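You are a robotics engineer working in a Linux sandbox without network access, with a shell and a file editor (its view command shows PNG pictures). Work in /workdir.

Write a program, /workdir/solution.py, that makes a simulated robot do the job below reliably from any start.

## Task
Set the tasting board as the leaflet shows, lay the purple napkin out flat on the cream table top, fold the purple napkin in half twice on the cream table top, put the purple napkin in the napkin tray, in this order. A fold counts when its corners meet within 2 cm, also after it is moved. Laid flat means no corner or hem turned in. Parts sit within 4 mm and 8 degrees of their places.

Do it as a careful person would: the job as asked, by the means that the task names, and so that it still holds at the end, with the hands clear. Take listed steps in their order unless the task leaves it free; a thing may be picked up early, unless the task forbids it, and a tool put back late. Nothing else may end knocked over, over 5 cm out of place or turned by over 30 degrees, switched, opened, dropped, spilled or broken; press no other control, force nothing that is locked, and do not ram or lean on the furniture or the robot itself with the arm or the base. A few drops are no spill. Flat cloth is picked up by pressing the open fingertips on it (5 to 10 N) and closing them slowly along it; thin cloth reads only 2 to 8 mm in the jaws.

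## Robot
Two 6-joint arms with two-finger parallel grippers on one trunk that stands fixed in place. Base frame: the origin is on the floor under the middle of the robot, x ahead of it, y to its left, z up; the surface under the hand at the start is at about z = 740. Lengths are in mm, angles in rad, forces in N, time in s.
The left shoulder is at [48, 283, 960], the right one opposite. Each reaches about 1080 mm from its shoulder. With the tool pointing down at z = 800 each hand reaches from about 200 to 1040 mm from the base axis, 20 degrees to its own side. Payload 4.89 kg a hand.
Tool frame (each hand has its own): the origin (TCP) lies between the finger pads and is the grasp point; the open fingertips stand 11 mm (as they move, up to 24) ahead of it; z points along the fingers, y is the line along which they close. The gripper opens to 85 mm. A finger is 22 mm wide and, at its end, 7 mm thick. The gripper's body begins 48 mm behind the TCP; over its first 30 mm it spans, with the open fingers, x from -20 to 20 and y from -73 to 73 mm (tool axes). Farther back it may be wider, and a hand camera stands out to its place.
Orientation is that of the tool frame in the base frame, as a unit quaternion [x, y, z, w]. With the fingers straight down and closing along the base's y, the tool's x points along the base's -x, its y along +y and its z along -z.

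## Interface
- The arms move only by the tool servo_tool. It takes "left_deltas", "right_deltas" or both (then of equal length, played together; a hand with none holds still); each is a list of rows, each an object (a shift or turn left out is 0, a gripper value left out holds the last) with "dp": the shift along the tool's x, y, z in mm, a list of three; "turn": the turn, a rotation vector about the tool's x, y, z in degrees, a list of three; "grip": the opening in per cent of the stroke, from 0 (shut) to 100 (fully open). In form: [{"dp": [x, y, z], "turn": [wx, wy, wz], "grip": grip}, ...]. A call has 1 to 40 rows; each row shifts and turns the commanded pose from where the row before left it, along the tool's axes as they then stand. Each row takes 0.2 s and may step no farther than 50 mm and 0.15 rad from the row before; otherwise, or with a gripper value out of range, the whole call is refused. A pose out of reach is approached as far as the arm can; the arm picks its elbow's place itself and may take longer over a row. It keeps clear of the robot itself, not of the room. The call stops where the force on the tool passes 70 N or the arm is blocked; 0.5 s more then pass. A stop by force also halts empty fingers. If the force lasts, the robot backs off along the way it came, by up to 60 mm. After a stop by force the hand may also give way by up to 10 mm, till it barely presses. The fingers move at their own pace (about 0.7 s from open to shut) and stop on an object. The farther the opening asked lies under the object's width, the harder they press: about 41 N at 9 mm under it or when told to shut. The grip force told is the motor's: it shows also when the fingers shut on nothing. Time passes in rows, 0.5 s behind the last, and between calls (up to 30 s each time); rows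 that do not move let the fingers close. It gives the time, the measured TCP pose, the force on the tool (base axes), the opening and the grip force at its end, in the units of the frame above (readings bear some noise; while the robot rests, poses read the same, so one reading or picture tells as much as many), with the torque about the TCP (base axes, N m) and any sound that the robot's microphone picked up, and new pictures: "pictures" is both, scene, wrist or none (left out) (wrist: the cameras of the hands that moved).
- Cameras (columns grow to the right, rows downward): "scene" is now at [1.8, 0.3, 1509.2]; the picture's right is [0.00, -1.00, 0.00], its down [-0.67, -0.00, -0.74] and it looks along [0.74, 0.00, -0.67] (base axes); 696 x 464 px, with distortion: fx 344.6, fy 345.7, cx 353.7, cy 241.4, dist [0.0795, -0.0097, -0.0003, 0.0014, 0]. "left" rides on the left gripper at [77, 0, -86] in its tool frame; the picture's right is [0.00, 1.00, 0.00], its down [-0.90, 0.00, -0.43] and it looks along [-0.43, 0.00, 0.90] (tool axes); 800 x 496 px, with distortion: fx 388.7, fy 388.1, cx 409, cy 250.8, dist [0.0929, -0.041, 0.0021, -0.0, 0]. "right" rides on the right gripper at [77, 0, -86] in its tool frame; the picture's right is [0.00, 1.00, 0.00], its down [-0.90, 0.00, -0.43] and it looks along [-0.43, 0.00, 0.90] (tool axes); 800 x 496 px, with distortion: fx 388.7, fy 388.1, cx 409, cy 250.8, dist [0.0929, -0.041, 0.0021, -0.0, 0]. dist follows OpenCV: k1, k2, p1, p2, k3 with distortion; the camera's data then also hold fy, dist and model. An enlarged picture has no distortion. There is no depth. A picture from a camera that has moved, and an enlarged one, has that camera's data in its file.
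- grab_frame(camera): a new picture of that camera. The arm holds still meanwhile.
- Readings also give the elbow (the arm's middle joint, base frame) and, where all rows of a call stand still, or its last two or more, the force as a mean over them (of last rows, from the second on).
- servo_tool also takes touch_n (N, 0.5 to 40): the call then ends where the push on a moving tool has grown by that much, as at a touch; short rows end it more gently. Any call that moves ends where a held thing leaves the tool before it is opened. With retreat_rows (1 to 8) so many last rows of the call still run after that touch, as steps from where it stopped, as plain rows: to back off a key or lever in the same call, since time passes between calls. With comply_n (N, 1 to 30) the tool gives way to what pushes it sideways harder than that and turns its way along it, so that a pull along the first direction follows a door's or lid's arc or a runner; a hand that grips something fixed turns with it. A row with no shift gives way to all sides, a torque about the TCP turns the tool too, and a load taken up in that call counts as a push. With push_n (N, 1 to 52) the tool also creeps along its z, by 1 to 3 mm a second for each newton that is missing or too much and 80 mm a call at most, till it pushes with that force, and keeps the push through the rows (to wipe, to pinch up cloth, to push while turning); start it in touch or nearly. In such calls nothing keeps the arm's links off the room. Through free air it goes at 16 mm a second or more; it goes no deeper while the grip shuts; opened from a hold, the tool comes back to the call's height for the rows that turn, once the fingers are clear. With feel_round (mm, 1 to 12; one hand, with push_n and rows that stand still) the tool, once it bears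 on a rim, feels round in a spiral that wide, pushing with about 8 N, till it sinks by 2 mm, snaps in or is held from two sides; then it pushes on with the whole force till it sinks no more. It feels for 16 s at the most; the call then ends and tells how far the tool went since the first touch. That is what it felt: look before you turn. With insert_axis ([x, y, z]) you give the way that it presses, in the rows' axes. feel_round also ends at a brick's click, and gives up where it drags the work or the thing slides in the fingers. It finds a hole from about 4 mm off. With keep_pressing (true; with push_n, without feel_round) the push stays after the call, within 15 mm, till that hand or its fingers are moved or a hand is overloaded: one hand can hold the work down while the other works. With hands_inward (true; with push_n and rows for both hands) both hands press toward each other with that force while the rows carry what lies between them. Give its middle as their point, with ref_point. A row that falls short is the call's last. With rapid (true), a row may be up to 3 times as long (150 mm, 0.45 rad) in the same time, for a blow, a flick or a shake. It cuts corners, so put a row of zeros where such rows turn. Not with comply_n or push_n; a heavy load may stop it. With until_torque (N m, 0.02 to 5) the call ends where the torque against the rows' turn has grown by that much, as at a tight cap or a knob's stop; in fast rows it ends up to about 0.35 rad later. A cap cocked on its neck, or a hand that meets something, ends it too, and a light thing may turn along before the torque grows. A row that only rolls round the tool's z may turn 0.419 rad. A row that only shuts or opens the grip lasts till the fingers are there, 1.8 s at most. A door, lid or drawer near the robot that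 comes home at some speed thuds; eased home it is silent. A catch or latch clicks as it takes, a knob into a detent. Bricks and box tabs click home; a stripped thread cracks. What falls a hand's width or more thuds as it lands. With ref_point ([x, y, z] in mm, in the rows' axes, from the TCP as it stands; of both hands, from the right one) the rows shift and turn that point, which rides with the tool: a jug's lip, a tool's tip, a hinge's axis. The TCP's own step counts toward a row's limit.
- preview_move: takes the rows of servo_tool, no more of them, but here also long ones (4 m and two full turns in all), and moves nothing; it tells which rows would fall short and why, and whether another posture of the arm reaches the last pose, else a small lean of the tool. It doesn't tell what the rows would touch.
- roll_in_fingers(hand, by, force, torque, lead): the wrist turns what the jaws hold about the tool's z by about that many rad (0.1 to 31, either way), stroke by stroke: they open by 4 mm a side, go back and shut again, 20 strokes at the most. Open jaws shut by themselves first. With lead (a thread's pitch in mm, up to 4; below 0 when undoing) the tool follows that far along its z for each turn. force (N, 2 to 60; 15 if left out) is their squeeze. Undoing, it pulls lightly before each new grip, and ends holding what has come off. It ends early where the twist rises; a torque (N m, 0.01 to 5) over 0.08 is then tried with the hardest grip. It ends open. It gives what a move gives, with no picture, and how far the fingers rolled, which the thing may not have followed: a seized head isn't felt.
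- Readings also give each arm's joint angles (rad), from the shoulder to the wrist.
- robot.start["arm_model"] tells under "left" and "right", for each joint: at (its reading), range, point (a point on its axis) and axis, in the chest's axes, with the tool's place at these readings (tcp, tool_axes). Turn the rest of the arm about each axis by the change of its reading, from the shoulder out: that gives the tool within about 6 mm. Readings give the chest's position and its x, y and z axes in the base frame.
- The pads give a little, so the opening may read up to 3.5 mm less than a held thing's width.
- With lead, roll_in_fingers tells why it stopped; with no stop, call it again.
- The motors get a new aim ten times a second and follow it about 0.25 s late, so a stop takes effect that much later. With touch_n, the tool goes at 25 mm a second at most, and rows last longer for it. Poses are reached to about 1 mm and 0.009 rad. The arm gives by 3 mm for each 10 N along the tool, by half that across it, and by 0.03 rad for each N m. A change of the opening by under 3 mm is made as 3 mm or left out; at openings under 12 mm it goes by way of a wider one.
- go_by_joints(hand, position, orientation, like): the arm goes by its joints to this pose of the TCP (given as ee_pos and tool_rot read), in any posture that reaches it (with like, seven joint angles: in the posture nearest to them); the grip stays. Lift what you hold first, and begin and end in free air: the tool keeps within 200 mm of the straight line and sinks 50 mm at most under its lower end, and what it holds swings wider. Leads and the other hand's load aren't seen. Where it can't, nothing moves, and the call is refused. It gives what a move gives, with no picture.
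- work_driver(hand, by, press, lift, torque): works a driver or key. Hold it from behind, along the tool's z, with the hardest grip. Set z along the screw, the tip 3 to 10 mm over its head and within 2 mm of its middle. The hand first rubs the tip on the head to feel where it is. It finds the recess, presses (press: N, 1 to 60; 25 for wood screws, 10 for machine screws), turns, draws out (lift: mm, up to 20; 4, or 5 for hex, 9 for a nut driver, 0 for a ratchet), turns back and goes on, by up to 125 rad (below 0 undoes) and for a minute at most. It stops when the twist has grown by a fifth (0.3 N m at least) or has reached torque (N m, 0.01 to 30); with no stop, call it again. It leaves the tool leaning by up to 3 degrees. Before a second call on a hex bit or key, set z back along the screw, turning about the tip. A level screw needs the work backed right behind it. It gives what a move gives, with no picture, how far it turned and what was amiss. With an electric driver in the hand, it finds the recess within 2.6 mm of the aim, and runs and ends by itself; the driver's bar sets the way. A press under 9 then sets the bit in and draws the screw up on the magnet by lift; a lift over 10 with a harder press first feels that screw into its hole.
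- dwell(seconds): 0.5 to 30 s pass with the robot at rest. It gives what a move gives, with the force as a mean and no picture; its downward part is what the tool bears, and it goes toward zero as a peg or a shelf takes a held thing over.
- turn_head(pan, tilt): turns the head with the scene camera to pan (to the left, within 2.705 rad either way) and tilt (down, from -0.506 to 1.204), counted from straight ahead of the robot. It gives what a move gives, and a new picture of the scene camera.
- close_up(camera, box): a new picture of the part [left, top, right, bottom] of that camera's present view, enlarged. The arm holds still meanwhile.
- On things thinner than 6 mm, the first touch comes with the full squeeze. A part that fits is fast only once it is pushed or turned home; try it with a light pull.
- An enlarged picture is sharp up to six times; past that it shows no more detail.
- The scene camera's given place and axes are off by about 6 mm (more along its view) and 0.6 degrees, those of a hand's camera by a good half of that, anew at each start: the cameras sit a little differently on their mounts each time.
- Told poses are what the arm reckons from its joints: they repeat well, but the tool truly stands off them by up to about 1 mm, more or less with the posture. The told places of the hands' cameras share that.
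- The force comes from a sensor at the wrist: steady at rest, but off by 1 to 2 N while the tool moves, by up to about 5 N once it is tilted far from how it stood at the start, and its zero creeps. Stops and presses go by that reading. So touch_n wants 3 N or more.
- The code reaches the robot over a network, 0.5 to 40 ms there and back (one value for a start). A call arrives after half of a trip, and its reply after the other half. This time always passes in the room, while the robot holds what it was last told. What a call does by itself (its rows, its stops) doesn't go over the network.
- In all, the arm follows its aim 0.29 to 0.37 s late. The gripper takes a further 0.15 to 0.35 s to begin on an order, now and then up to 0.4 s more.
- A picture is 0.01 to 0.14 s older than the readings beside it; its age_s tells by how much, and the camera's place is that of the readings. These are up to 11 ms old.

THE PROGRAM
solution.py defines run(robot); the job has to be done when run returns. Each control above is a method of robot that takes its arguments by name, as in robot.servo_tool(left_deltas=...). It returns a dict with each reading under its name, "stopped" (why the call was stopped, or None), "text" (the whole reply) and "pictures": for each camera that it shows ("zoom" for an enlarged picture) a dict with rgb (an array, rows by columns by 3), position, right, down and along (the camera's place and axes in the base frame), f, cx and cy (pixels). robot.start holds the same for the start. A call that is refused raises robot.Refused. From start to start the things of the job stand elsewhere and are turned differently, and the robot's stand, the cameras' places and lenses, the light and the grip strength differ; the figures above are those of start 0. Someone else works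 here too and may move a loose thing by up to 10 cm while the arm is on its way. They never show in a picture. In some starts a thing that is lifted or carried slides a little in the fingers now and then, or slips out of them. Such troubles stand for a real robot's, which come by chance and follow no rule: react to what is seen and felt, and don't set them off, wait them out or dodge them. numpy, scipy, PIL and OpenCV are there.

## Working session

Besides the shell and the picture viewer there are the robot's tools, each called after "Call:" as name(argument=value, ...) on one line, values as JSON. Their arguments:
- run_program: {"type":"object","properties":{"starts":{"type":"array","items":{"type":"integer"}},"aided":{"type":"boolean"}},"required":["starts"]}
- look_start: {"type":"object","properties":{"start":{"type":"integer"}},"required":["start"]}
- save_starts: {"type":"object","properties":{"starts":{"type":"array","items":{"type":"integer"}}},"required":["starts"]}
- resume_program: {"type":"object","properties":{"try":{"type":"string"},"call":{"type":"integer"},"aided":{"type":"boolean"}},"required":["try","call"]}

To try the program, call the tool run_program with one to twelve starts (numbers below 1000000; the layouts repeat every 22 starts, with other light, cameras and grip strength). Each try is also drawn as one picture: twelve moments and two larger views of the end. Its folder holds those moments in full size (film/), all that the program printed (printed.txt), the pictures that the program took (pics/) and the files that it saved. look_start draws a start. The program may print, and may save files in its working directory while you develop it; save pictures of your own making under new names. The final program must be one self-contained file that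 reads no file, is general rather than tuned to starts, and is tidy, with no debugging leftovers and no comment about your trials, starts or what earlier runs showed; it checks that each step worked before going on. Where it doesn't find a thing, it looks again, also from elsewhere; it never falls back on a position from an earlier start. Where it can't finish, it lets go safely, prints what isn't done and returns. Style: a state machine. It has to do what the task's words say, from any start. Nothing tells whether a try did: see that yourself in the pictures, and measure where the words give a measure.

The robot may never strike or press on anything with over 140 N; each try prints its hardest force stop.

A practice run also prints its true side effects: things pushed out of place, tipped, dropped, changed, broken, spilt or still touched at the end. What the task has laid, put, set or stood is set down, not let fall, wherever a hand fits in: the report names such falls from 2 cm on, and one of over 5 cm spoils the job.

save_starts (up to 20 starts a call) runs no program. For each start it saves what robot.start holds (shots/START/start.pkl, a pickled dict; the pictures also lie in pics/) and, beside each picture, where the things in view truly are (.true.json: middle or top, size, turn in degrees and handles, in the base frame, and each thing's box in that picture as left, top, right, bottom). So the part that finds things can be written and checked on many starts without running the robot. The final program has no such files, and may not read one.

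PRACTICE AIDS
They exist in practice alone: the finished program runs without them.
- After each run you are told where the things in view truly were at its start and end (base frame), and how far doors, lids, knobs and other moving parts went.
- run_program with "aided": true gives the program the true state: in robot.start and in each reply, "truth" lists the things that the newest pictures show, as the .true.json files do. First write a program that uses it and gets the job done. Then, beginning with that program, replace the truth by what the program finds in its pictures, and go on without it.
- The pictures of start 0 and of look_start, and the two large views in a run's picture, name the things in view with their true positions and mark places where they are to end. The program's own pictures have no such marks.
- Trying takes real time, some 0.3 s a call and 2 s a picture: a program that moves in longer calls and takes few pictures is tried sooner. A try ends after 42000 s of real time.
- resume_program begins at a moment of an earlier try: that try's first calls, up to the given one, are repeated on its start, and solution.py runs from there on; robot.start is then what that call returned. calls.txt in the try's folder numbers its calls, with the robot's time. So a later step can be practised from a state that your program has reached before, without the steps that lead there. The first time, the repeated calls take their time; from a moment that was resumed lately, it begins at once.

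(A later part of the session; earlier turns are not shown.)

```bash
cd /workdir; cat src/a_head.py src/c_look.py src/d_arm.py src/e_plan.py src/z_run.py
```

```text
"""Set the tasting board, then spread, fold and stow the purple napkin.

Lengths are in mm and angles in degrees. A flat pose is (x, y, yaw) in the base frame.
"""
from collections import Counter, namedtuple
from itertools import permutations, product

import cv2
import numpy as np
from scipy.ndimage import gaussian_filter1d
from scipy.spatial.transform import Rotation

HANDS = ("left", "right")
SIDE = {"left": 1, "right": -1}
COLOURS = ("green", "blue", "yellow", "red")
AHEAD, LEFT = np.array([1.0, 0.0]), np.array([0.0, 1.0])

TABLE = 740.0
TABLE_SIZE = (580.0, 1340.0)
BOARD_SIZE, BOARD_TOP, SEAT_DEPTH = (300.0, 90.0), TABLE + 22, 10.0
SEATS = (-112.5, -37.5, 37.5, 112.5)      # along the board, from the left with its slots at the back
WELL_LINE, SLOT_LINE = -12.0, 33.4        # across the board
SLOT_SIZE = (42.0, 6.0)
HOLDER_SIZE, HOLDER_FLOOR = (240.0, 50.0), TABLE + 8
SIGN_SIZE, SIGN_HEIGHT = (40.0, 5.0), 60.0
CUP_RADIUS, CUP_HEIGHT = 24.0, 38.0
TRAY_SIZE, TRAY_FLOOR, TRAY_TOP = (210.0, 210.0), TABLE + 5, TABLE + 20
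NAPKIN = 290.0

STEPS = SET, SPREAD, FOLD, STOW = ("set the tasting board", "lay the napkin flat", "fold the napkin twice",
                                   "put the napkin in the tray")


class Stuck(Exception):
    """A step cannot be done."""


# ------------------------------------------------------------------ plane geometry

def length(v):
    return np.linalg.norm(v, axis=-1)


def unit(v):
    return np.asarray(v, float) / (length(v)[..., None] + 1e-9)


def heading(v):
    v = np.asarray(v, float)
    return np.degrees(np.arctan2(v[..., 1], v[..., 0]))


def along(angle):
    return np.stack([np.cos(np.radians(angle)), np.sin(np.radians(angle))], -1)


def wrap(angle, period=360):
    return (angle + period / 2) % period - period / 2


def nearest(angle, wish, period=180):
    """The equivalent of the angle that lies nearest to the wished one."""
    return wish + wrap(angle - wish, period)


def turned(points, angle):
    """Points (2-D or 3-D) turned about the vertical."""
    out = np.array(points, float)
    c, s = along(angle)
    out[..., :2] = out[..., :2] @ np.array([[c, s], [-s, c]])
    return out


def placed(points, pose):
    """Points of a thing's own frame in the base frame."""
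    out = turned(points, pose[2])
    out[..., :2] += pose[:2]
    return out


def local(points, pose):
    return turned(np.asarray(points, float)[..., :2] - pose[:2], -pose[2])


def raised(points, z):
    points = np.asarray(points, float)[..., :2]
    return np.concatenate([points, np.broadcast_to(z, points.shape[:-1])[..., None]], -1)


def rectangle(size, centre=(0, 0)):
    return np.array([[1, 1], [-1, 1], [-1, -1], [1, -1]]) * np.array(size) / 2 + centre


def circle(radius, centre=(0, 0)):
    return radius * along(np.arange(0, 360, 15)) + centre


def prism(outline, low, high):
    return np.vstack([raised(outline, low), raised(outline, high)])


def traced(outline, step):
    """Evenly spaced points along a closed outline."""
    ends = np.roll(outline, -1, 0)
    return np.vstack([np.linspace(a, b, int(length(b - a) / step) + 1, endpoint=False)
                      for a, b in zip(outline, ends)])


def gap(points, pose, size):
    """Distance of points from a rectangle; negative inside it."""
    over = np.abs(local(points, pose)) - np.array(size) / 2
    return length(np.maximum(over, 0)) + np.minimum(over.max(-1), 0)


# ------------------------------------------------------------------ seeing the napkin

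class Sheet(namedtuple("Sheet", "corners lack bulge")):
    """A four-sided outline. Its corners run far left, near left, near right, far right.

    lack is the most by which the cloth falls short of a corner, bulge how far it strays from a side.
    """

    @property
    def centre(self):
        return self.corners.mean(0)

    @property
    def near(self):
        return self.corners[1:3]

    @property
    def far(self):
        return self.corners[[0, 3]]

    @property
    def depths(self):
        return length(self.far - self.near)

    @property
    def widths(self):
        return length(self.corners[[0, 1]] - self.corners[[3, 2]])

    def misfit(self, depth, width):
        return abs(np.r_[self.depths - depth, self.widths - width]).max()


def table_front(view, guess, y):
    """The x of the table's front edge beside this y, or None."""
    xs = guess + np.arange(-24, 24, 0.5)
    pixels = view.pixels(raised(np.stack(np.meshgrid(xs, y + np.arange(-300, 301, 5)), -1), TABLE))
    light = view.read(view.light, pixels, np.nan)
    rise = np.nan_to_num(light[:, 8:] - light[:, :-8])
    clear = (rise.max(1) > 0.15) & (light[:, -1] > 0.6) & (view.read(view.mask("purple"), pixels).max(1) == 0)
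    if clear.sum() < 8:
        return None
    weights = np.maximum(rise[clear] - 0.6 * rise[clear].max(1)[:, None], 0)
    return np.median(weights @ xs[4:-4] / weights.sum(1))


def cloth_outline(view, around, z=TABLE + 2):
    """The outline of the purple cloth on the level z, anticlockwise in steps of 1 mm, or None."""
    steps = np.arange(-330.0, 330.0)
    grid = np.stack(np.meshgrid(steps, steps, indexing="ij"), -1) + around[:2]
    tint = view.saturation * (along(view.hue) @ along(np.mean(HUES["purple"][:2])))
    purple = view.mask("purple")
    if purple.sum() < 300:
        return None
    inside = view.read(cv2.dilate(np.uint8(purple), np.ones((5, 5))) * tint, view.pixels(raised(grid, z)))
    inside = cv2.morphologyEx(np.uint8(inside > 0.4 * np.median(tint[purple])), cv2.MORPH_CLOSE, np.ones((3, 3)))
    contours = cv2.findContours(inside, cv2.RETR_EXTERNAL, cv2.CHAIN_APPROX_NONE)[0]
    cells = max(contours, key=cv2.contourArea, default=np.zeros((1, 1, 2), np.int32))[:, 0]
    if cv2.contourArea(cells) < 5000:
        return None
    outline = grid[cells[:, 1], cells[:, 0]]
    outline = np.mean([np.roll(outline, shift, 0) for shift in range(-2, 3)], 0)
    way = np.r_[0, np.cumsum(length(np.diff(outline, axis=0)))]
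    outline = np.stack([np.interp(np.arange(0, way[-1]), way, part) for part in outline.T], 1)
    return outline if cv2.contourArea(np.float32(outline), oriented=True) > 0 else outline[::-1]


def in_full_view(view, outline, z):
    """Tells whether the view shows what lies all round the outline."""
    return len(outline) > 0 and view.visible(view.pixels(raised(outline[::4, None] + circle(6)[::6], z))).all()


def straight_part(points):
    """Middle, direction and greatest deviation of the line through points."""
    middle = points.mean(0)
    direction = np.linalg.svd(points - middle, full_matrices=False)[2][0]
    direction *= np.sign(direction @ (points[-1] - points[0]))
    return middle, direction, abs((points - middle) @ turned(direction, 90)).max()


def crossing(first, second):
    """Where two lines, each a point and a direction, meet."""
    steps = np.linalg.lstsq(np.c_[first[1], -second[1]], second[0] - first[0], rcond=None)[0]
    return first[0] + steps[0] * first[1]


def four_sided(outline):
    yaw = wrap(cv2.minAreaRect(np.float32(outline))[2], 90)
    rings = [np.roll(outline, -np.argmax(outline @ diagonal), 0) for diagonal in along(yaw + np.arange(45, 360, 90))]
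    corners = np.array([crossing(straight_part(ring[-85:-22]), straight_part(ring[22:85])) for ring in rings])
    corners = np.clip(corners, outline.min(0) - 100, outline.max(0) + 100)
    away = length(outline[:, None] - corners)
    strays = length(outline[::3, None] - traced(corners, 2)).min(1)
    return Sheet(corners, away.min(0).max(), strays[away[::3].min(1) > 22].max(initial=0))


def near_hem(outline):
    """The stretch of the outline, from left to right, that looks most like a whole hem facing the robot."""
    bends, turns = (wrap(heading(np.roll(outline, -span, 0) - outline) - heading(outline - np.roll(outline, span, 0)))
                    for span in (12, 35))
    tips = np.flatnonzero((bends > 18) & (bends == np.max([np.roll(bends, i) for i in range(-10, 11)], 0)))
    options = [(-np.inf, np.roll(outline, 100 - outline[:, 0].argmin(), 0)[:200])]
    for first, last in permutations(tips, 2):
        steps = (first + np.arange((last - first) % len(outline) + 1)) % len(outline)
        arc = outline[steps]
        if 90 < len(arc) < NAPKIN + 35 and length(arc[-1] - arc[0]) > 80:
            hull = np.int32(np.sort(cv2.convexHull(np.float32(arc), returnPoints=False).ravel()))
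            hull = np.unique(np.r_[0, hull, len(arc) - 1])
            dent = max(((arc[a:b + 1] - arc[a]) @ turned(unit(arc[b] - arc[a]), 90)).max() for a, b in zip(hull, hull[1:]))
            options.append((min(len(arc), NAPKIN) + np.minimum(bends[[first, last]], 80).sum()
                            - 7 * max(dent - 7, 0) - 3.5 * max(turns[steps[55:-55]].max(initial=0) - 62, 0)
                            + 170 * unit(arc[0] - arc[-1])[1], arc))
    return max(options, key=lambda option: option[0])[1]


def inward(outline, tip):
    """The way from a tip of the outline into the cloth."""
    ring = np.roll(outline, -length(outline - tip).argmin(), 0)
    return turned(unit(ring[14] - ring[-14]), 90)


# ------------------------------------------------------------------ the arms

SHOULDERS = {"left": np.array([60.0, 420.0]), "right": np.array([60.0, -420.0])}
SHOULDER_HEIGHT, ARM_LENGTH, WRIST_OFFSET, WRIST_LINK, TOOL_LENGTH = 960.0, 810.0, 134.0, 100.0, 266.0
TIP_AHEAD, STROKE = 24.0, 85.0
FREE_HEIGHT = TABLE + 130                 # fingertips pass over everything at this height
DOWN = Rotation.from_quat([0, 1, 0, 0])
Block = namedtuple("Block", "pose size radius top")


class Pose(namedtuple("Pose", "tip yaw lean")):
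    """A hand: the place of its shut fingertips, its turn, and how its fingers lean from straight down.

    At yaw 0 the fingers close along y and the camera is on the robot's side.
    """

    @property
    def rotation(self):
        lean = Rotation.from_rotvec(np.radians([self.lean[1], -self.lean[0], 0]))
        return lean * Rotation.from_euler("z", self.yaw, degrees=True) * DOWN

    @property
    def axis(self):
        tilt = np.radians(length(self.lean))
        return np.r_[np.sin(tilt) * unit(self.lean), -np.cos(tilt)]

    def at(self, place=None, z=None):
        return self._replace(tip=raised(self.tip if place is None else place, self.tip[2] if z is None else z))

    def toward(self, other, share):
        return Pose(*(a + (b - a) * share for a, b in zip(self, other)))


def hand_pose(place, z, yaw=0.0, lean=(0, 0)):
    return Pose(raised(place, z), float(yaw), np.array(lean, float))


def overreach(hand, pose):
    """By how much a pose lies beyond the arm's reach; negative within it."""
    wrist = pose.tip - TOOL_LENGTH * pose.axis
    out = wrist[:2] - SHOULDERS[hand]
    span = np.sqrt(max(out @ out - WRIST_OFFSET ** 2, 1.0))
    plane = heading(out) + SIDE[hand] * np.degrees(np.arctan2(WRIST_OFFSET, span))
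    link = WRIST_LINK * unit([-pose.axis[2], pose.axis[:2] @ along(plane)])
    return length(np.array([span, wrist[2] - SHOULDER_HEIGHT]) - link) - ARM_LENGTH


def within_reach(hand, pose):
    """The pose, leaning outward as far as the arm needs to get there."""
    outward = unit(pose.tip[:2] - SHOULDERS[hand])
    for tilt in range(0, 46):
        leaning = pose._replace(lean=pose.lean + tilt * outward)
        if overreach(hand, leaning) < -6:
            break
    return leaning


def fingers_ahead(opening):
    """How far the fingertips stand ahead of the tool's origin; they draw back as they open."""
    return 10.5 + 57 * (np.sqrt(1 - ((opening / 2 - 5) / 57) ** 2) - 0.755)


def hand_points(pose, opening):
    """Points on the underside of the fingers, the gripper's body and its camera."""
    half, tip = opening / 2, fingers_ahead(opening)
    rings = ((11, half, tip), (11, half + 8, tip), (11, half + 13, tip - 18), (14, half + 24, tip - 40),
             (20, 0, -48), (20, 37, -48), (20, 73, -48))
    points = [(x * wide, y * out, z) for wide, out, z in rings for x in (-1, 0, 1) for y in (-1, 1)]
    points += [(x, y, -68) for x in (55, 100) for y in (-25, 25)]
    return pose.tip + pose.rotation.apply(np.array(points) - [0, 0, TIP_AHEAD])


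def clearance(points, blocks):
    """Least sideways distance of 3-D points from the blocks that reach up to them."""
    least = np.inf
    for block in blocks:
        low = points[points[:, 2] < block.top + 4]
        if len(low):
            least = min(least, gap(low, block.pose, block.size).min() - block.radius)
    return least


def other(hand):
    return HANDS[1 - HANDS.index(hand)]


class Arms:
    """Moves the hands along paths of Poses and takes pictures."""

    def __init__(self, robot):
        self.robot, self.reading = robot, robot.start
        self.sunk = dict.fromkeys(HANDS, 0.0)
        self.mount = {hand: np.zeros(3) for hand in HANDS}

    def pose(self, hand):
        rotation = Rotation.from_quat(self.reading[hand + "_tool_rot"])
        axis = rotation.apply([0, 0, 1])
        tip = np.array(self.reading[hand + "_ee_pos"]) + TIP_AHEAD * axis
        lean = np.degrees(np.arccos(np.clip(-axis[2], -1, 1))) * unit(axis[:2])
        yaw = np.degrees((Pose(tip, 0, lean).rotation.inv() * rotation).as_rotvec()[2])
        return Pose(tip, nearest(-yaw, heading(tip[:2] - SHOULDERS[hand]), 360), lean)

    def width(self, hand):
        return self.reading[hand + "_grip_width"]

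    def holds(self, hand, least, most):
        return least < self.width(hand) < most and self.reading[hand + "_grasp_force"] > 3

    def servo(self, rows, **options):
        """Play rows of the tool's own steps; tells whether they ran to their end."""
        self.reading = self.robot.servo_tool(**{hand + "_deltas": rows[hand] for hand in rows}, **options)
        for hand in rows:
            self.sunk[hand] = 0.3 * options.get("push_n", 0)
        return not self.reading["stopped"]

    def follow(self, paths, step=48.0, grip=None, **options):
        """Lead each hand through its Poses, the hands in time with each other."""
        now = {hand: self.pose(hand) for hand in paths}
        now = {hand: pose._replace(tip=pose.tip + self.sunk[hand] * pose.axis) for hand, pose in now.items()}
        rows = {hand: [] for hand in paths}
        for goals in zip(*paths.values()):
            legs = {hand: (now[hand], goal) for hand, goal in zip(paths, goals)}
            turns = {hand: abs(b.yaw - a.yaw) + length(b.lean - a.lean) for hand, (a, b) in legs.items()}
            count = int(max(max(length(b.tip - a.tip) / min(step, 45), turns[hand] / 8)
                            for hand, (a, b) in legs.items())) + 1
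            for i, (hand, (a, b)) in product(range(count), legs.items()):
                before, after = now[hand], a.toward(b, (i + 1) / count)
                shift = after.tip - before.tip - TIP_AHEAD * (after.axis - before.axis)
                rows[hand].append({"dp": before.rotation.inv().apply(shift).tolist(),
                                   "turn": np.degrees((before.rotation.inv() * after.rotation).as_rotvec()).tolist(),
                                   **({} if grip is None else {"grip": 100 * grip / STROKE})})
                now[hand] = after
        total = len(rows[next(iter(rows))])
        return all(self.servo({hand: rows[hand][i:i + 40] for hand in rows}, **options) for i in range(0, total, 40))

    def move(self, hand, *poses, **options):
        return self.follow({hand: poses}, **options)

    def settle(self, hand, pose, slack=1.8):
        """Take out what is left of the way to a pose."""
        now = self.pose(hand)
        if length(now.tip - pose.tip) > slack or abs(now.yaw - pose.yaw) + length(now.lean - pose.lean) > 1:
            self.move(hand, pose, step=10)

    def travel(self, goals, height=FREE_HEIGHT, **options):
        """Take each hand up, over and down to its pose."""
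        def high(hand, pose):
            return within_reach(hand, pose.at(z=max(pose.tip[2], height)))

        return self.follow({hand: [high(hand, self.pose(hand)), high(hand, goal), goal]
                            for hand, goal in goals.items()}, **options)

    @staticmethod
    def home(hand):
        return hand_pose((560, SIDE[hand] * 470), TABLE + 260)

    def park(self, *hands):
        away = {hand: self.home(hand) for hand in hands if length(self.pose(hand).tip - self.home(hand).tip) > 10}
        if away:
            self.travel(away)

    def grip(self, hand, opening):
        self.servo({hand: [{"grip": 100 * opening / STROKE}]})

    def view(self, hand, picture):
        return View(picture, self.pose(hand).rotation.apply(self.mount[hand]))

    def picture(self, camera):
        if camera == "scene":
            return self.robot.grab_frame(camera=camera)["pictures"][camera]
        self.servo({camera: [{}]}, pictures="wrist")
        return self.reading["pictures"][camera]

    def look(self, hand):
        return self.view(hand, self.picture(hand))

    def enlarged(self, camera, view, pixels, margin):
        """A close-up of the part of a camera's view that holds these pixels."""
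        size = np.array(view.light.shape[::-1])
        box = np.r_[np.clip(pixels.min(0) - margin, 0, size - 20), np.clip(pixels.max(0) + margin, 20, size)]
        picture = self.robot.close_up(camera=camera, box=[int(value) for value in box])["pictures"]["zoom"]
        return View(picture) if camera == "scene" else self.view(camera, picture)


# ------------------------------------------------------------------ planning the board's way

WEBS = {0.0: 66, 75.0: 66, -75.0: 66, 141.0: 50, -141.0: 50}      # walls beside the wells: opening to take them
WEB_DIP = 8.5
TILTS = (0, 10, -10, 20, -20, 30, -30, 38, -38, 45, -45)
Hold = namedtuple("Hold", "hand web tilt")


def board_hand(board, hold, lift=0.0):
    """The hand that holds a wall of the board, leaning across it, its lowest corner dipped in a well."""
    tilt = np.radians(max(abs(hold.tilt), 1e-3))
    ahead, behind = min(WEB_DIP / np.tan(tilt), 22 * np.cos(tilt)), WEB_DIP * np.tan(tilt)
    across = WELL_LINE + np.sign(hold.tilt) * (11 * np.cos(tilt) - (ahead - behind) / 2)
    return hand_pose(placed((hold.web, across), board), BOARD_TOP - WEB_DIP + 11 * np.sin(tilt) + lift,
                     board[2] + 90, hold.tilt * along(board[2] + 90))


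def board_way(start, end, count=10):
    return np.linspace(start, np.r_[end[:2], nearest(end[2], start[2])], count)


def holds_along(way, holds, blocks, lift=0.0):
    """The first of the holds that can take the board at the way's start and lead it to the end."""
    for hold in holds:
        if (all(overreach(hold.hand, board_hand(board, hold, height)) < -3
                for board, height in ((way[0], max(lift, 25)), (way[-1], max(lift, 25)), (way[len(way) // 2], lift)))
                and all(clearance(hand_points(board_hand(board, hold), WEBS[hold.web]), blocks) > 6
                        for board in (way[[0, -1]] if lift else way))):
            return hold
    return None


def board_room(board, blocks, table):
    """Least distances of the board from the blocks and from the table's edges."""
    outline = placed(traced(rectangle(BOARD_SIZE), 10), board)
    inside = min(gap(block.pose[:2], board, BOARD_SIZE) - block.radius for block in blocks)
    return np.array([min(clearance(raised(outline, TABLE), blocks), inside), -gap(outline, table, TABLE_SIZE).max()])


def plan_slide(board, blocks, table, carry, holds):
    """A hold and a straight way that slide the board to where the carrying hold reaches it best."""
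    def cost(pose):
        return (max(min(overreach(hold.hand, board_hand(pose, hold, 90)) for hold in carry), -12)
                + 0.04 * length(pose[:2] - board[:2]) + 0.15 * abs(pose[2] - board[2]))

    steps = product(range(-140, 21, 20), range(-240, 81, 20), range(-50, 51, 10))
    margins, now = np.minimum(board_room(board, blocks, table) - 3, (22, 14)), cost(board)
    for end in sorted((board + step for step in steps), key=cost):
        if cost(end) > now - 5:
            break
        way = board_way(board, end)
        if all((board_room(pose, blocks, table) > margins).all() for pose in way[::-1]):
            hold = holds_along(way, holds, blocks)
            if hold:
                return hold, way
    return None


class Job(BoardWork, NapkinWork):
    """The state machine's memory."""

    def __init__(self, robot):
        self.arms = Arms(robot)
        self.scene, self.fingers = Scene(self.arms), Fingers(self.arms)
        self.orders = self.outline = self.sheet = self.holder_home = None
        self.done, self.tries = set(), Counter()

    def count(self, aim, most):
        """Count a try at something, and give up after too many."""
        self.tries[aim] += 1
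        if self.tries[aim] > most:
            raise Stuck("could not " + aim)

    def withdraw(self):
        """Set down whatever is held, and take the hands out of the way."""
        arms = self.arms
        for hand in HANDS:
            if arms.holds(hand, 0.8, STROKE):
                now = arms.pose(hand)
                arms.move(hand, now.at(z=TABLE + 6), touch_n=5)
                self.let_go(min(arms.width(hand) + 20, STROKE), 50, hand)
        arms.park(*HANDS)


def run(robot):
    job = Job(robot)
    state = job.survey
    state = debug_start(job, state) #DBG
    try:
        while state:
            log("STATE", state.__name__) #DBG
            state = state()
    except (Stuck, robot.Refused) as reason:
        print("Stopped:", reason)
    job.withdraw()
    undone = [step for step in STEPS if step not in job.done]
    print("Not done: " + "; ".join(undone) if undone else "All done.")
    debug_end(job) #DBG
```

```bash
cd /workdir; cat src/f_job.py
```

```text
# ------------------------------------------------------------------ the job

class Scene:
    """What is known of the things on the table, and the ways of looking for them."""

    SURVEY = ((660, 470, 0), (780, 400, 0), (800, 170, 0), (670, 90, 0))      # x, y to the own side, yaw

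    def __init__(self, arms):
        self.arms = arms
        self.table = self.board = self.holder = self.tray = self.heap = None
        self.front = self.lane = None             # x of the table's edge, y of the napkin's work place
        self.cups, self.signs = {}, {}            # loose ones, by colour
        self.set_cups, self.set_signs = {}, {}    # colours on the board, by seat

    def look_round(self, hand, shift=0.0):
        shots = []
        self.arms.park(other(hand))
        for x, y, yaw in self.SURVEY:
            pose = hand_pose((x + 0.3 * shift, SIDE[hand] * y + shift), TABLE + 290, yaw + 0.4 * shift)
            self.arms.travel({hand: within_reach(hand, pose)}, grip=STROKE)
            picture = self.arms.picture(hand)
            shots.append((picture, self.arms.pose(hand).rotation))
        error = mount_error([View(picture) for picture, _ in shots], self.arms.reading[hand + "_ee_pos"],
                            shots[-1][1], self.arms.width(hand))
        log("mount", hand, error) #DBG
        if error is not None:
            self.arms.mount[hand] = error
        return [View(picture, rotation.apply(self.arms.mount[hand])) for picture, rotation in shots]

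    def survey(self):
        """Look at the whole table and find everything that is not set yet."""
        for shift in (0, -50, 50):
            views = self.look_round("left", shift) + self.look_round("right", shift)
            missing = self.take_stock(views)
            if not missing:
                return
        raise Stuck("not found: " + ", ".join(missing))

    def take_stock(self, views):
        if self.table is None:
            self.table = find_table(views)
        self.tray = find_tray(views, self.table)
        self.heap = GRID[table_chart(views, "purple", TABLE + 15, self.table) > 0]
        self.board = find_board(views, self.table, self.holder)
        self.holder = find_holder(views, self.table, self.board)
        things = {"tray": self.tray, "board": self.board, "sign holder": self.holder}
        if self.holder is not None:
            self.signs = {colour: find_sign(views, colour, self.holder)
                          for colour in COLOURS if colour not in self.set_signs.values()}
        things.update({colour + " sign": pose for colour, pose in self.signs.items()})
        self.signs = {colour: pose for colour, pose in self.signs.items() if pose is not None}
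        self.hide_signs(views)
        self.cups = {}
        for colour in COLOURS:
            if colour not in self.set_cups.values():
                things[colour + " cup"] = place = find_cup(views, colour, self.table, self.cups.values())
                if place is not None:
                    self.cups[colour] = place
        return [name for name, pose in things.items() if pose is None] + ["napkin"] * (len(self.heap) < 100)

    def seat(self, seat, line):
        return np.r_[placed((seat, line), self.board), self.board[2]]

    def hide_signs(self, views):
        shapes = [placed(sign_shape(HOLDER_FLOOR), pose) for pose in self.signs.values()]
        if self.board is not None:
            shapes += [placed(sign_shape(BOARD_TOP - SEAT_DEPTH), self.seat(seat, SLOT_LINE)) for seat in self.set_signs]
        for view, shape in product(views, shapes):
            view.hide(shape)

    def blocks(self, *without):
        """The things that stand on the table, as obstacles."""
        foot = BOARD_TOP - SEAT_DEPTH
        blocks = {"tray": Block(self.tray, TRAY_SIZE, 0, TRAY_TOP), "board": Block(self.board, BOARD_SIZE, 0, BOARD_TOP),
                  "holder": Block(self.holder, HOLDER_SIZE, 0, TABLE + 16)}
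        for colour, place in self.cups.items():
            blocks[colour + " cup"] = Block(np.r_[place, 0], (0, 0), CUP_RADIUS, TABLE + CUP_HEIGHT + 2)
        for colour, pose in self.signs.items():
            blocks[colour + " sign"] = Block(pose, SIGN_SIZE, 0, HOLDER_FLOOR + SIGN_HEIGHT)
        for seat, colour in self.set_cups.items():
            blocks[colour + " cup"] = Block(self.seat(seat, WELL_LINE), (0, 0), CUP_RADIUS, foot + CUP_HEIGHT + 2)
        for seat, colour in self.set_signs.items():
            blocks[colour + " sign"] = Block(self.seat(seat, SLOT_LINE), SIGN_SIZE, 0, foot + SIGN_HEIGHT)
        if len(self.heap):
            centre, size, yaw = cv2.minAreaRect(np.float32(self.heap))
            blocks["napkin"] = Block(np.r_[centre, yaw], size, 0, TABLE + 66)
        return [block for name, block in blocks.items() if name not in without]

    def height_over(self, points, margin, *without):
        """Height of the tallest thing within the margin of these points."""
        return max([TABLE] + [block.top for block in self.blocks(*without)
                              if gap(points, block.pose, block.size).min() - block.radius < margin])

    def see_board(self, hand):
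        """Look at the board again from where the hand is; tells whether it was where expected."""
        views = [self.arms.look(hand)]
        self.hide_signs(views)
        for seat in self.set_cups:
            views[0].hide(placed(cup_shape(BOARD_TOP - SEAT_DEPTH), self.seat(seat, WELL_LINE)))
        board = fit_board(views, self.board)
        if board is None:
            return False
        shift, self.board = length(board[:2] - self.board[:2]), board
        return shift < 12

    def search_board(self):
        """Look for the board from higher up, past what the right hand holds."""
        views = []
        for shift in ((0, 0), (70, 130), (70, -130)):
            self.arms.travel({"right": within_reach("right", hand_pose(self.board[:2] + shift, TABLE + 250))}, step=28)
            views.append(self.arms.look("right"))
            views[-1].hide(prism(circle(32), -32, 45) + self.arms.pose("right").tip)
        board = find_board(views, self.table, self.holder)
        if board is None:
            raise Stuck("the board is not found")
        self.board = board

    def missing_parts(self):
        """Look down on the board; gives the seats whose sign, and those whose cup, is not seen in its place."""
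        foot = BOARD_TOP - SEAT_DEPTH
        above = hand_pose(self.board[:2] - [30, 0], TABLE + 200, nearest(self.board[2] + 90, 0))
        self.arms.travel({"right": within_reach("right", above)}, grip=STROKE)
        self.see_board("right")
        view = self.arms.look("right")
        tops = ((self.set_signs, SLOT_LINE, raised(traced(rectangle((34, 1)), 2), foot + SIGN_HEIGHT)),
                (self.set_cups, WELL_LINE, cup_rim(foot)))
        log("CHECK", [[round(float(view.shows(colour, placed(top, self.seat(seat, line)), 4)),2) for seat, colour in parts.items()] for parts, line, top in tops]) #DBG
        return [[seat for seat, colour in parts.items() if view.shows(colour, placed(top, self.seat(seat, line)), 4) < 0.6]
                for parts, line, top in tops]

    def see_holder(self, hand):
        views = [self.arms.look(hand)]
        holder = fit_holder(views, self.holder)
        if holder is None:
            holder = find_holder(views, self.table, self.board)
        if holder is not None:
            self.holder = holder
        return holder is not None

    def see_sign(self, hand, colour):
        views = [self.arms.look(hand)]
        holder = fit_holder(views, self.holder)
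        pose = None if holder is None else find_sign(views, colour, holder)
        if pose is not None:
            self.holder, self.signs[colour] = holder, pose
        return pose is not None

    def see_cup(self, hand, colour):
        views = [self.arms.look(hand)]
        self.hide_signs(views)
        place = find_cup(views, colour, self.table, [place for name, place in self.cups.items() if name != colour])
        if place is None:
            return False
        shift, self.cups[colour] = length(place - self.cups[colour]), place
        return shift < 15

    def see_front(self):
        """Find the table's front edge from close by."""
        guess = self.table[0] - TABLE_SIZE[0] / 2
        for y in self.lane + np.array([0, 150, -150]):
            self.arms.travel({"left": hand_pose((guess + 85, y), TABLE + 95)}, grip=STROKE)
            self.front = table_front(self.arms.look("left"), guess, y)
            log("FRONT", self.front) #DBG
            if self.front is not None:
                return
        raise Stuck("the table's edge is not found")

    def see_napkin(self, around=None, z=TABLE + 2):
        """Look straight down on the napkin; gives its whole outline."""
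        around = np.array([self.front + NAPKIN / 2, self.lane]) if around is None else around
        for _ in range(4):
            above = within_reach("left", hand_pose(around - [60, 0], TABLE + 360))
            self.arms.travel({"left": above, "right": self.arms.home("right")}, TABLE + 200, grip=STROKE)
            view = self.arms.look("left")
            outline = cloth_outline(view, around, z)
            debug_napkin(outline) #DBG
            if outline is None:
                self.survey()
                around = self.heap.mean(0)
            elif in_full_view(view, outline[outline[:, 0] > self.front + 15], z):
                seen = table_front(view, self.front, around[1])
                return outline + [0 if seen is None else self.front - seen, 0]
            else:
                around = np.maximum(outline.mean(0) + [40, 0], [self.front + NAPKIN / 2, -np.inf])
        raise Stuck("the napkin is not in full view")

    def see_tray(self, hand):
        view = self.arms.look(hand)
        view.hidden |= cv2.dilate(np.uint8(view.mask("purple")), np.ones((9, 9)))
        tray = find_tray([view], self.table)
        if tray is not None:
            self.tray = tray
        return tray is not None


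class BoardWork:
    """The states that set the tasting board. Each returns the next state."""

    CARRY = [Hold("right", 0.0, tilt) for tilt in TILTS if abs(tilt) <= 30]
    SLIDE = sorted((Hold(*parts) for parts in product(HANDS[::-1], WEBS, TILTS)),
                   key=lambda hold: abs(hold.tilt) + 0.2 * abs(hold.web))

    def survey(self):
        self.count("look over the table", 12)
        self.scene.survey()
        return self.next_on_board if self.orders else self.read_leaflet

    def read_leaflet(self):
        self.arms.park(*HANDS)
        back = self.scene.table[0] + TABLE_SIZE[0] / 2 + 70
        for shift in (0, 250, -250, 500, -500):
            wide = View(self.arms.picture("scene"))
            y = self.scene.table[1] + shift
            region = wide.pixels([[back, y + 260, TABLE + 330], [back, y - 260, TABLE + 20]])
            view = self.arms.enlarged("scene", wide, region, 0)
            corners = find_plan(view)
            if corners is not None:
                view = self.arms.enlarged("scene", wide, wide.pixels(view.origin + 1e3 * view.rays(corners)), 25)
                corners = find_plan(view)
            self.orders = None if corners is None else read_plan(view, corners)
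            log("leaflet", self.orders) #DBG
            if self.orders:
                return self.next_on_board
        raise Stuck("the leaflet cannot be read")

    def next_on_board(self):
        scene = self.scene
        if not scene.set_signs and not self.board_at_hand():
            return self.clear_place
        if len(scene.set_signs) < len(SEATS):
            return self.set_sign
        return self.set_cup if len(scene.set_cups) < len(SEATS) else self.check_board

    # -- bringing the board to the front right, where the hand reaches it and the napkin has room

    def board_at_hand(self):
        board, table = self.scene.board, self.scene.table
        return board[0] < table[0] - 80 and board[1] < table[1] - 400

    def board_place(self):
        """The place for the board, and the cups that stand in its way."""
        scene, options = self.scene, []
        fixed = scene.blocks("board", *(colour + " cup" for colour in COLOURS))
        for x, y, yaw in product(range(-218, -99, 10), range(-500, -429, 10), range(-110, -69, 10)):
            pose = np.array([scene.table[0] + x, scene.table[1] + y, yaw])
            if gap(placed(rectangle(BOARD_SIZE), pose), scene.table, TABLE_SIZE).max() < -19:
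                cups = [colour for colour, place in scene.cups.items() if gap(place, pose, BOARD_SIZE) < CUP_RADIUS + 24]
                room = min(clearance(raised(placed(traced(rectangle(BOARD_SIZE), 15), pose), TABLE), fixed), 35)
                options.append((100 * len(cups) - 20 * room + 0.5 * y + 0.1 * x + abs(yaw + 90), pose, cups))
        return min(options, key=lambda option: option[0])[1:]

    def clear_place(self):
        scene = self.scene
        place, cups = self.board_place()
        if not cups:
            return self.fetch_board
        self.count("make room for the board", 10)
        colour = cups[0]
        spots = GRID[::3, ::3].reshape(-1, 2)
        blocks = scene.blocks(colour + " cup") + [Block(place, BOARD_SIZE, 0, BOARD_TOP)]
        room = np.min([gap(spots, block.pose, block.size) - block.radius for block in blocks]
                      + [10 - gap(spots, scene.table, TABLE_SIZE)], 0)
        cost = (length(spots - scene.cups[colour]) - 12 * np.minimum(room, 66)
                + 20 * np.maximum(length(spots - SHOULDERS["right"]) - 830, 0))
        spot = spots[cost.argmin()]
        held = self.take_cup(colour)
        if held is None:
            return self.survey
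        target = held.at(spot)
        if not self.carry(target, CUP_HEIGHT - self.CUP_DIP, 45, colour + " cup"):
            return self.lost
        self.lower(target, 22)
        self.let_go(62, 35)
        scene.cups[colour] = spot
        return self.clear_place

    def take_board(self, hold):
        """Look at the board from close by and grip it; tells whether the hand holds it."""
        arms, scene, hand = self.arms, self.scene, hold.hand
        arms.park(other(hand))
        planned = scene.board
        grip = self.board_grip(hold, planned)
        arms.travel({hand: within_reach(hand, grip._replace(tip=grip.tip - [40, 0, -110], lean=grip.lean * 0))}, grip=STROKE)
        if not scene.see_board(hand):
            return False
        grip = self.board_grip(hold, scene.board)
        arms.move(hand, within_reach(hand, grip.at(z=FREE_HEIGHT)), grip.at(z=grip.tip[2] + 25), grip=WEBS[hold.web])
        arms.settle(hand, grip.at(z=grip.tip[2] + 25))
        if arms.move(hand, grip, touch_n=8):
            arms.grip(hand, 0)
            if arms.holds(hand, *((12, 23) if abs(hold.web) > 100 else (26, 42))):
                return True
        self.let_go(WEBS[hold.web], 25, hand)
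        return False

    @staticmethod
    def board_grip(hold, board, lift=0.0, wish=0.0):
        pose = board_hand(board, hold, lift)
        return pose._replace(yaw=nearest(pose.yaw, wish))

    def lead_board(self, hold, way, lift):
        path = [self.board_grip(hold, way[0], lift, self.arms.pose(hold.hand).yaw)]
        for board in way[1:]:
            path.append(self.board_grip(hold, board, lift, path[-1].yaw))
        return self.arms.move(hold.hand, *path, step=25 if lift else 14), path[-1]

    def fetch_board(self):
        self.count("bring the board within reach", 10)
        scene = self.scene
        way = board_way(scene.board, self.board_place()[0])
        swept = np.vstack([placed(traced(rectangle(BOARD_SIZE), 20), pose) for pose in board_way(way[0], way[-1], 25)])
        lift = scene.height_over(swept, 15, "board") - TABLE + 16
        hold = holds_along(way, self.CARRY, scene.blocks("board"), lift)
        log("carry", hold, lift, way[0], way[-1]) #DBG
        if hold is None:
            return self.slide_board
        if not self.take_board(hold):
            return self.survey
        way = board_way(scene.board, way[-1])
        arrived, end = self.lead_board(hold, way, lift)
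        if not arrived:
            return self.lost
        self.lower(end.at(z=end.tip[2] - lift), 15)
        self.let_go(WEBS[hold.web], 25)
        scene.board = way[-1]
        self.arms.travel({"right": hand_pose(scene.board[:2], TABLE + 190)}, grip=STROKE)
        return self.next_on_board if scene.see_board("right") else self.survey

    def slide_board(self):
        scene = self.scene
        plan = plan_slide(scene.board, scene.blocks("board"), scene.table, self.CARRY, self.SLIDE)
        log("slide", plan and (plan[0], plan[1][0], plan[1][-1])) #DBG
        if plan is None:
            raise Stuck("the board is out of reach")
        hold, way = plan
        if not self.take_board(hold):
            return self.survey
        _, end = self.lead_board(hold, board_way(scene.board, way[-1]), 0.0)
        self.let_go(WEBS[hold.web], 25, hold.hand)
        scene.board = way[-1]
        above = hand_pose(scene.board[:2] - [120, 0], TABLE + 170)
        self.arms.travel({hold.hand: within_reach(hold.hand, above)}, grip=STROKE)
        return self.fetch_board if scene.see_board(hold.hand) else self.survey

    # -- what the right hand does with signs and cups

    CUP_DIP, SIGN_DIP = 26.0, 42.0        # how far the fingertips reach down beside them
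    CUP_WIDTH = (2 * CUP_RADIUS - 4.5, 2 * CUP_RADIUS + 3)

    def carry(self, target, hanging, margin, name):
        """Take what the hand holds to above the target, no higher than the things on the way ask for."""
        now = self.arms.pose("right")
        poses = [now.toward(target, share) for share in np.linspace(0, 1, int(length(target.tip - now.tip) / 25) + 2)]
        tops = np.array([self.scene.height_over(pose.tip[None], margin + 25, name) for pose in poses])
        heights = np.maximum.accumulate(np.maximum(tops + hanging + np.where(tops > TABLE, 24, 12), now.tip[2]))
        path = [within_reach("right", pose.at(z=z)) for pose, z in zip(poses, heights)]
        return self.lead(path[:1], 10) and self.lead(path, 28)

    def lead(self, path, step):
        """Move what the right hand holds; tells whether it is still held."""
        width = self.arms.width("right")
        return self.arms.move("right", *path, step=step) and self.arms.holds("right", width - 3, width + 3)

    def lower(self, pose, above, force=4, step=2.5):
        """Go down to the pose, the last part by touch; tells how far above it the hand stopped."""
        start = pose.at(z=min(pose.tip[2] + above, self.arms.pose("right").tip[2]))
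        self.arms.move("right", start, step=15)
        self.arms.settle("right", start, 0.4)
        self.arms.move("right", pose.at(z=pose.tip[2] - 4), step=step, touch_n=force)
        return self.arms.pose("right").tip[2] - pose.tip[2]

    def sink(self, seated, nudges):
        """Let the held part down at the pose, then at small shifts from it, until it sinks into its seat."""
        for nudge in nudges:
            short = self.lower(seated.at(seated.tip[:2] + turned(nudge, seated.yaw)), SEAT_DEPTH + 3, step=1.5)
            log("SINK", nudge, short, self.arms.pose("right").tip[:2] - seated.tip[:2]) #DBG
            if short < 3:
                return True
            if not self.lead([self.arms.pose("right").at(z=seated.tip[2] + SEAT_DEPTH + 3)], 5):
                break
        return False

    def feel_top(self, beside):
        """Touch the board's top with the held part, which may have slid in the fingers, and rise a little.

        Gives the hand's height at which the part is seated.
        """
        self.lower(beside.at(z=beside.tip[2] + SEAT_DEPTH), 24)
        z = self.arms.pose("right").tip[2]
        log("TOP", z - beside.tip[2] - SEAT_DEPTH) #DBG
        self.arms.move("right", beside.at(z=z + 3), step=4)
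        return z - SEAT_DEPTH

    def over_seat(self, seated, hanging, margin, name):
        """Carry the held part to its seat, wherever the board now is; seated() gives the hand's pose there."""
        for _ in range(3):
            if not self.carry(seated(), hanging, margin, name):
                return False
            if self.scene.see_board("right"):
                return True
            self.scene.search_board()
        raise Stuck("the board cannot be made out")

    def let_go(self, opening, rise, hand="right"):
        self.arms.grip(hand, opening)
        now = self.arms.pose(hand)
        self.arms.move(hand, now.at(z=now.tip[2] + rise), step=15)

    def lost(self):
        """Something has left the fingers: open them and look over the table again."""
        self.let_go(50, 40)
        return self.survey

    def best_grip(self, place, z, yaws, opening, name):
        """The most upright grip with one of these yaws that the arm reaches and the fingers have room for."""
        blocks, options = self.scene.blocks(name), []
        for yaw, tilt in product(yaws, (0, 6, -6, 12, -12, 18, -18, 25, -25)):
            pose = hand_pose(place, z, yaw, tilt * along(yaw))
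            if overreach("right", pose.at(z=z + 35)) < -2:
                room = clearance(hand_points(pose, opening), blocks)
                options.append((abs(tilt) + 0.03 * abs(yaw) - 4 * min(room, 12), pose))
        if not options:
            raise Stuck("the " + name + " is out of reach")
        return min(options, key=lambda option: option[0])[1]

    def take_cup(self, colour):
        """Look at a cup from above and grip it; gives the hand's pose, or None."""
        arms, scene = self.arms, self.scene
        arms.park("left")
        z = TABLE + CUP_HEIGHT - self.CUP_DIP
        grip = self.best_grip(scene.cups[colour], z, range(-90, 91, 10), 66, colour + " cup")
        arms.travel({"right": within_reach("right", grip.at(z=FREE_HEIGHT))}, grip=STROKE)
        if not scene.see_cup("right", colour):
            return None
        grip = grip.at(scene.cups[colour])
        arms.move("right", grip.at(z=z + 30), grip=66, step=25)
        arms.settle("right", grip.at(z=z + 30))
        if arms.move("right", grip, touch_n=5):
            arms.grip("right", 2 * CUP_RADIUS - 6.5)
            if arms.holds("right", *self.CUP_WIDTH):
                return grip
        self.let_go(66, 35)
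        return None

    def set_sign(self):
        self.count("set the signs", 12)
        arms, scene = self.arms, self.scene
        seat, colour = next(pair for pair in zip(SEATS, self.orders[0]) if pair[0] not in scene.set_signs)
        arms.park("left")
        sign = scene.signs[colour]
        facing = hand_pose(sign[:2] - turned((0, 25), sign[2]), FREE_HEIGHT, sign[2] + 90)
        arms.travel({"right": within_reach("right", facing)}, grip=STROKE)
        if not scene.see_sign("right", colour):
            return self.survey
        sign = scene.signs[colour]
        turn = wrap(scene.board[2] - sign[2])
        yaws = [yaw for yaw in (sign[2], sign[2] + 180) if abs(nearest(yaw + turn, 0, 360)) < 150]
        grip = self.best_grip(sign[:2], HOLDER_FLOOR + SIGN_HEIGHT - self.SIGN_DIP, yaws, 24, colour + " sign")
        above = grip.at(z=grip.tip[2] + self.SIGN_DIP + 7)
        arms.move("right", within_reach("right", grip.at(z=FREE_HEIGHT)), above, grip=24)
        arms.settle("right", above)
        if arms.move("right", grip, touch_n=5):
            arms.settle("right", grip)
            arms.grip("right", 0)
        if not arms.holds("right", 1, 7):
            return self.lost
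        del scene.signs[colour]

        def in_slot(aside=0.0):
            slot = scene.seat(seat, SLOT_LINE - aside)
            turn = wrap(slot[2] - sign[2])
            yaw = nearest(grip.yaw + turn, 0, 360)
            return hand_pose(slot[:2] + aside * along(yaw), BOARD_TOP - SEAT_DEPTH + SIGN_HEIGHT - self.SIGN_DIP,
                             yaw, turned(grip.lean, turn))

        if not (self.lead([grip.at(z=grip.tip[2] + 14)], 5)
                and self.over_seat(in_slot, SIGN_HEIGHT - self.SIGN_DIP, 30, colour + " sign")
                and self.insert_sign(seat, in_slot(8.0))):
            return self.lost
        self.let_go(24, self.SIGN_DIP + 10)
        scene.set_signs[seat] = colour
        return self.next_on_board

    def insert_sign(self, seat, beside):
        """Hold the sign beside its slot, see the way from there and sink it in; False if it is lost."""
        arms, scene = self.arms, self.scene
        for nudges in (((0, 0), (0, 0.7), (0, -0.7)), ((0, 0), (0.9, 0), (-0.9, 0)), ((0, 0), (0, 1.4), (0, -1.4))):
            z = self.feel_top(beside)
            view, tip = arms.look("right"), arms.pose("right").tip
            way = way_to_slot(view, scene.seat(seat, SLOT_LINE), raised(tip, BOARD_TOP + tip[2] - z - SEAT_DEPTH))
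            if arms.holds("right", 1, 7) and self.sink(beside.at(tip[:2] + way, z), nudges):
                return True
            if not arms.holds("right", 1, 7):
                return False
        raise Stuck("a sign does not go into its slot")

    def set_cup(self):
        self.count("set the cups", 12)
        scene = self.scene
        seat, colour = next(pair for pair in zip(SEATS, self.orders[1]) if pair[0] not in scene.set_cups)
        grip = self.take_cup(colour)
        if grip is None:
            return self.survey
        del scene.cups[colour]

        def in_well():
            well = scene.seat(seat, WELL_LINE)
            yaw = nearest(well[2] + 90, 0)
            return hand_pose(well[:2], grip.tip[2] + BOARD_TOP - SEAT_DEPTH - TABLE, yaw, turned(grip.lean, yaw - grip.yaw))

        if not (self.over_seat(in_well, CUP_HEIGHT - self.CUP_DIP, 45, colour + " cup") and self.insert_cup(in_well())):
            return self.lost
        self.let_go(60, self.CUP_DIP + 15)
        scene.set_cups[seat] = colour
        return self.next_on_board

    def insert_cup(self, seated):
        """Let the cup down into its well, feeling for it if it meets the rim; False if it is lost."""
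        short = self.lower(seated, SEAT_DEPTH + 22, step=3)
        log("CUP short", short) #DBG
        if short < 3:
            return True
        if not self.lead([seated.at(z=seated.tip[2] + short + SEAT_DEPTH + 3)], 5):
            return False
        z = self.feel_top(seated.at(seated.tip[:2] + turned((0, 7), seated.yaw)))
        nudges = [(0, 0), *(1.5 * along(np.arange(90, 450, 60))), *(2.8 * along(np.arange(0, 360, 45)))]
        if self.sink(seated.at(z=z), nudges) or not self.arms.holds("right", *self.CUP_WIDTH):
            return self.arms.holds("right", *self.CUP_WIDTH)
        raise Stuck("a cup does not go into its well")

    def check_board(self):
        scene = self.scene
        scene.survey()
        signs, cups = scene.missing_parts()
        if not (signs or cups):
            self.done.add(SET)
            return self.make_room
        self.count("set the board", 3)
        for parts, seats in ((scene.set_signs, signs), (scene.set_cups, cups)):
            for seat in seats:
                del parts[seat]
        return self.survey
```

```bash
cd /workdir; cat dev/dbg.py dev/x5.py dev/runs.py dev/ed.py; ls runs | tail -30
```

```text
# ---- debugging harness (not part of the final program)
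import time, pickle, traceback
np.set_printoptions(precision=1, suppress=True, linewidth=200)
LOG=open('log.txt','w'); T0=time.time()
def log(*a): print(*[np.round(x,2) if isinstance(x,float) else x for x in a],file=LOG,flush=True)
class Spy:
    def __init__(s,robot):
        s.r=robot; s.start=robot.start; s.Refused=robot.Refused; s.n=0; s.rec=[]; s.truth={}; s.note('start',{},robot.start)
    def note(s,name,kw,L):
        T=L.get('truth') or []
        if T:
            s.now=T
            for nm in set(t['name'] for t in T):
                new=[t for t in T if t['name']==nm]
                s.truth[nm]=new
        if L.get('pictures'): s.rec.append(dict(n=s.n,cams=list(L['pictures']),**{k:v for k,v in L.items() if k not in('pictures','text','arm_model')}))
        if name in('servo_tool','dwell'):
            hs=[h for h in HANDS if h+'_deltas' in kw] or HANDS
            log(' #%d t%.1f w%.0f'%(s.n,L['time_s'],time.time()-T0),*['%s%s F%s w%.1f g%.0f'%(h[0],L[h+'_ee_pos'],L[h+'_force'],L[h+'_grip_width'],L[h+'_grasp_force']) for h in hs],*[k for k in kw if 'deltas' not in k],(L['stopped'] or '')[:70],*[l[:140] for l in L['text'].split('\n') if any(w in l for w in('reach','clear of','short','sound','thud','click'))])
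        elif name!='start': log(' #%d'%s.n,name,kw.get('camera',''))
    def __getattr__(s,name):
        f=getattr(s.r,name)
        def g(**kw):
            s.n+=1; L=f(**kw)
            s.note(name,kw,L)
            return L
        return g
_Arms=Arms
class Arms(_Arms):
    def __init__(s,robot):
        global SPY
        SPY=Spy(robot); _Arms.__init__(s,SPY)
def tr(name,key='centre'): return [t for t in SPY.truth.get(name,[]) if key in t]
def trpose(t): return np.array([*t['centre'][:2],t['yaw']],float)
def I(a): return np.round(a).astype(int).tolist()
VARIANT=dict(open=0,push=9,inset=22,sweep=12,lead=0)
def debug_napkin(outline,tag='look'):
    for t in getattr(SPY,'now',[]):
        if t['name']=='purple napkin': log('   NAP',tag,I(t['own_corners']),t['lies_open'],t['top_z'])
def debug_hands(tag):
    SPY.grab_frame(camera='scene'); debug_napkin(None,tag)
def debug_start(job,state): return state
def debug_end(job):
    pickle.dump(SPY.rec,open('rec.pkl','wb')); log('END',time.time()-T0)
_run=run
def run(robot):
    try: _run(robot)
    except Exception:
        log(traceback.format_exc()); print(traceback.format_exc()[-600:]); debug_end(None)

def debug_start(job,state):
    k=int(round(SPY.start['pictures']['scene']['f']*10))
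    VARIANT.update(open=(0,16)[k%2],inset=(20,28)[k//2%2],sweep=(4,22)[k//4%2]); log('VAR',VARIANT); print(*VARIANT.values())
    def rigid():
        s=state
        try:
            while s!=job.make_room:
                log("STATE", s.__name__); s=s()
        except Stuck as e:
            print('RIGID STUCK',e); log('RIGID STUCK',e); job.withdraw()
        return job.make_room
    return rigid
import sys,pickle,json,time,glob,os
def log(*a): pass
exec(''.join(open('/workdir/src/'+f).read() for f in('a_head.py','b_see.py','c_find.py','d_arm.py')))
np.set_printoptions(precision=1,suppress=True,linewidth=200)
def pic(path):
    d=json.load(open(path+'.json')); d['rgb']=cv2.imread(path+'.png')[:,:,::-1].copy(); return d
def load(run):
    run='/workdir/runs/'+run
    R=pickle.load(open(run+'/rec.pkl','rb')); files=sorted(glob.glob(run+'/pics/*.png'),key=lambda f:int(os.path.basename(f).split('_')[0]))
    groups={}
    for f in files: groups.setdefault(int(os.path.basename(f).split('_')[0]),[]).append(f[:-4])
    G=[groups[k] for k in sorted(groups)]
    assert len(G)==len(R),(len(G),len(R))
    out=[]
    for r,g in zip(R,G):
        for f in g: out.append(dict(r,cam=f.split('_')[-1],file=f))
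    return out
def rot(r): return Rotation.from_quat(r[r['cam']+'_tool_rot'])
def draw(view,items,k=1):
    im=np.uint8(np.clip(view.rgb[...,::-1]*200,0,255)).copy(); im[view.hidden>0]//=2; im=cv2.resize(im,None,fx=k,fy=k,interpolation=cv2.INTER_CUBIC)
    for shapes,pose in items:
      if pose is None: continue
      pose=np.r_[pose,0]
      for s in shapes:
        p,t=silhouette(view,placed(s,pose[:3]),3)
        for q in (view.pixels(p)+.5)*k-.5: cv2.circle(im,tuple(np.int32(np.round(q)).tolist()),0,(0,255,0),-1)
    return im
def errv(T,name,p,per=360):
    if p is None: return None
    c=[t for t in T if t['name']==name and 'centre' in t]
    if not c: return None
    t=min(c,key=lambda t:length(np.array(t['centre'][:2])-p[:2]))
    return np.r_[p[:2]-t['centre'][:2],[wrap(p[2]-t['yaw'],per)] if len(p)>2 else []]
RUNS=['018_start0']+sorted(os.path.basename(f) for f in glob.glob('/workdir/runs/019_*'))
def sub(f,a,b,n=1):
    f='/workdir/'+f; s=open(f).read(); assert a in s,(f,a); open(f,'w').write(s.replace(a,b,n))
def between(f,a,b,new):
    f='/workdir/'+f; s=open(f).read(); i=s.index(a); j=s.index(b,i) if b else len(s); open(f,'w').write(s[:i]+new+s[j:])
021_start193
021_start215
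021_start39
021_start61
021_start83
022_start17
023_start0
023_start142
023_start168
023_start191
023_start221
023_start24
023_start271
023_start31
023_start41
023_start47
023_start70
023_start94
024_start0
024_start142
024_start168
024_start191
024_start221
024_start24
024_start271
024_start31
024_start41
024_start47
024_start70
024_start94
```

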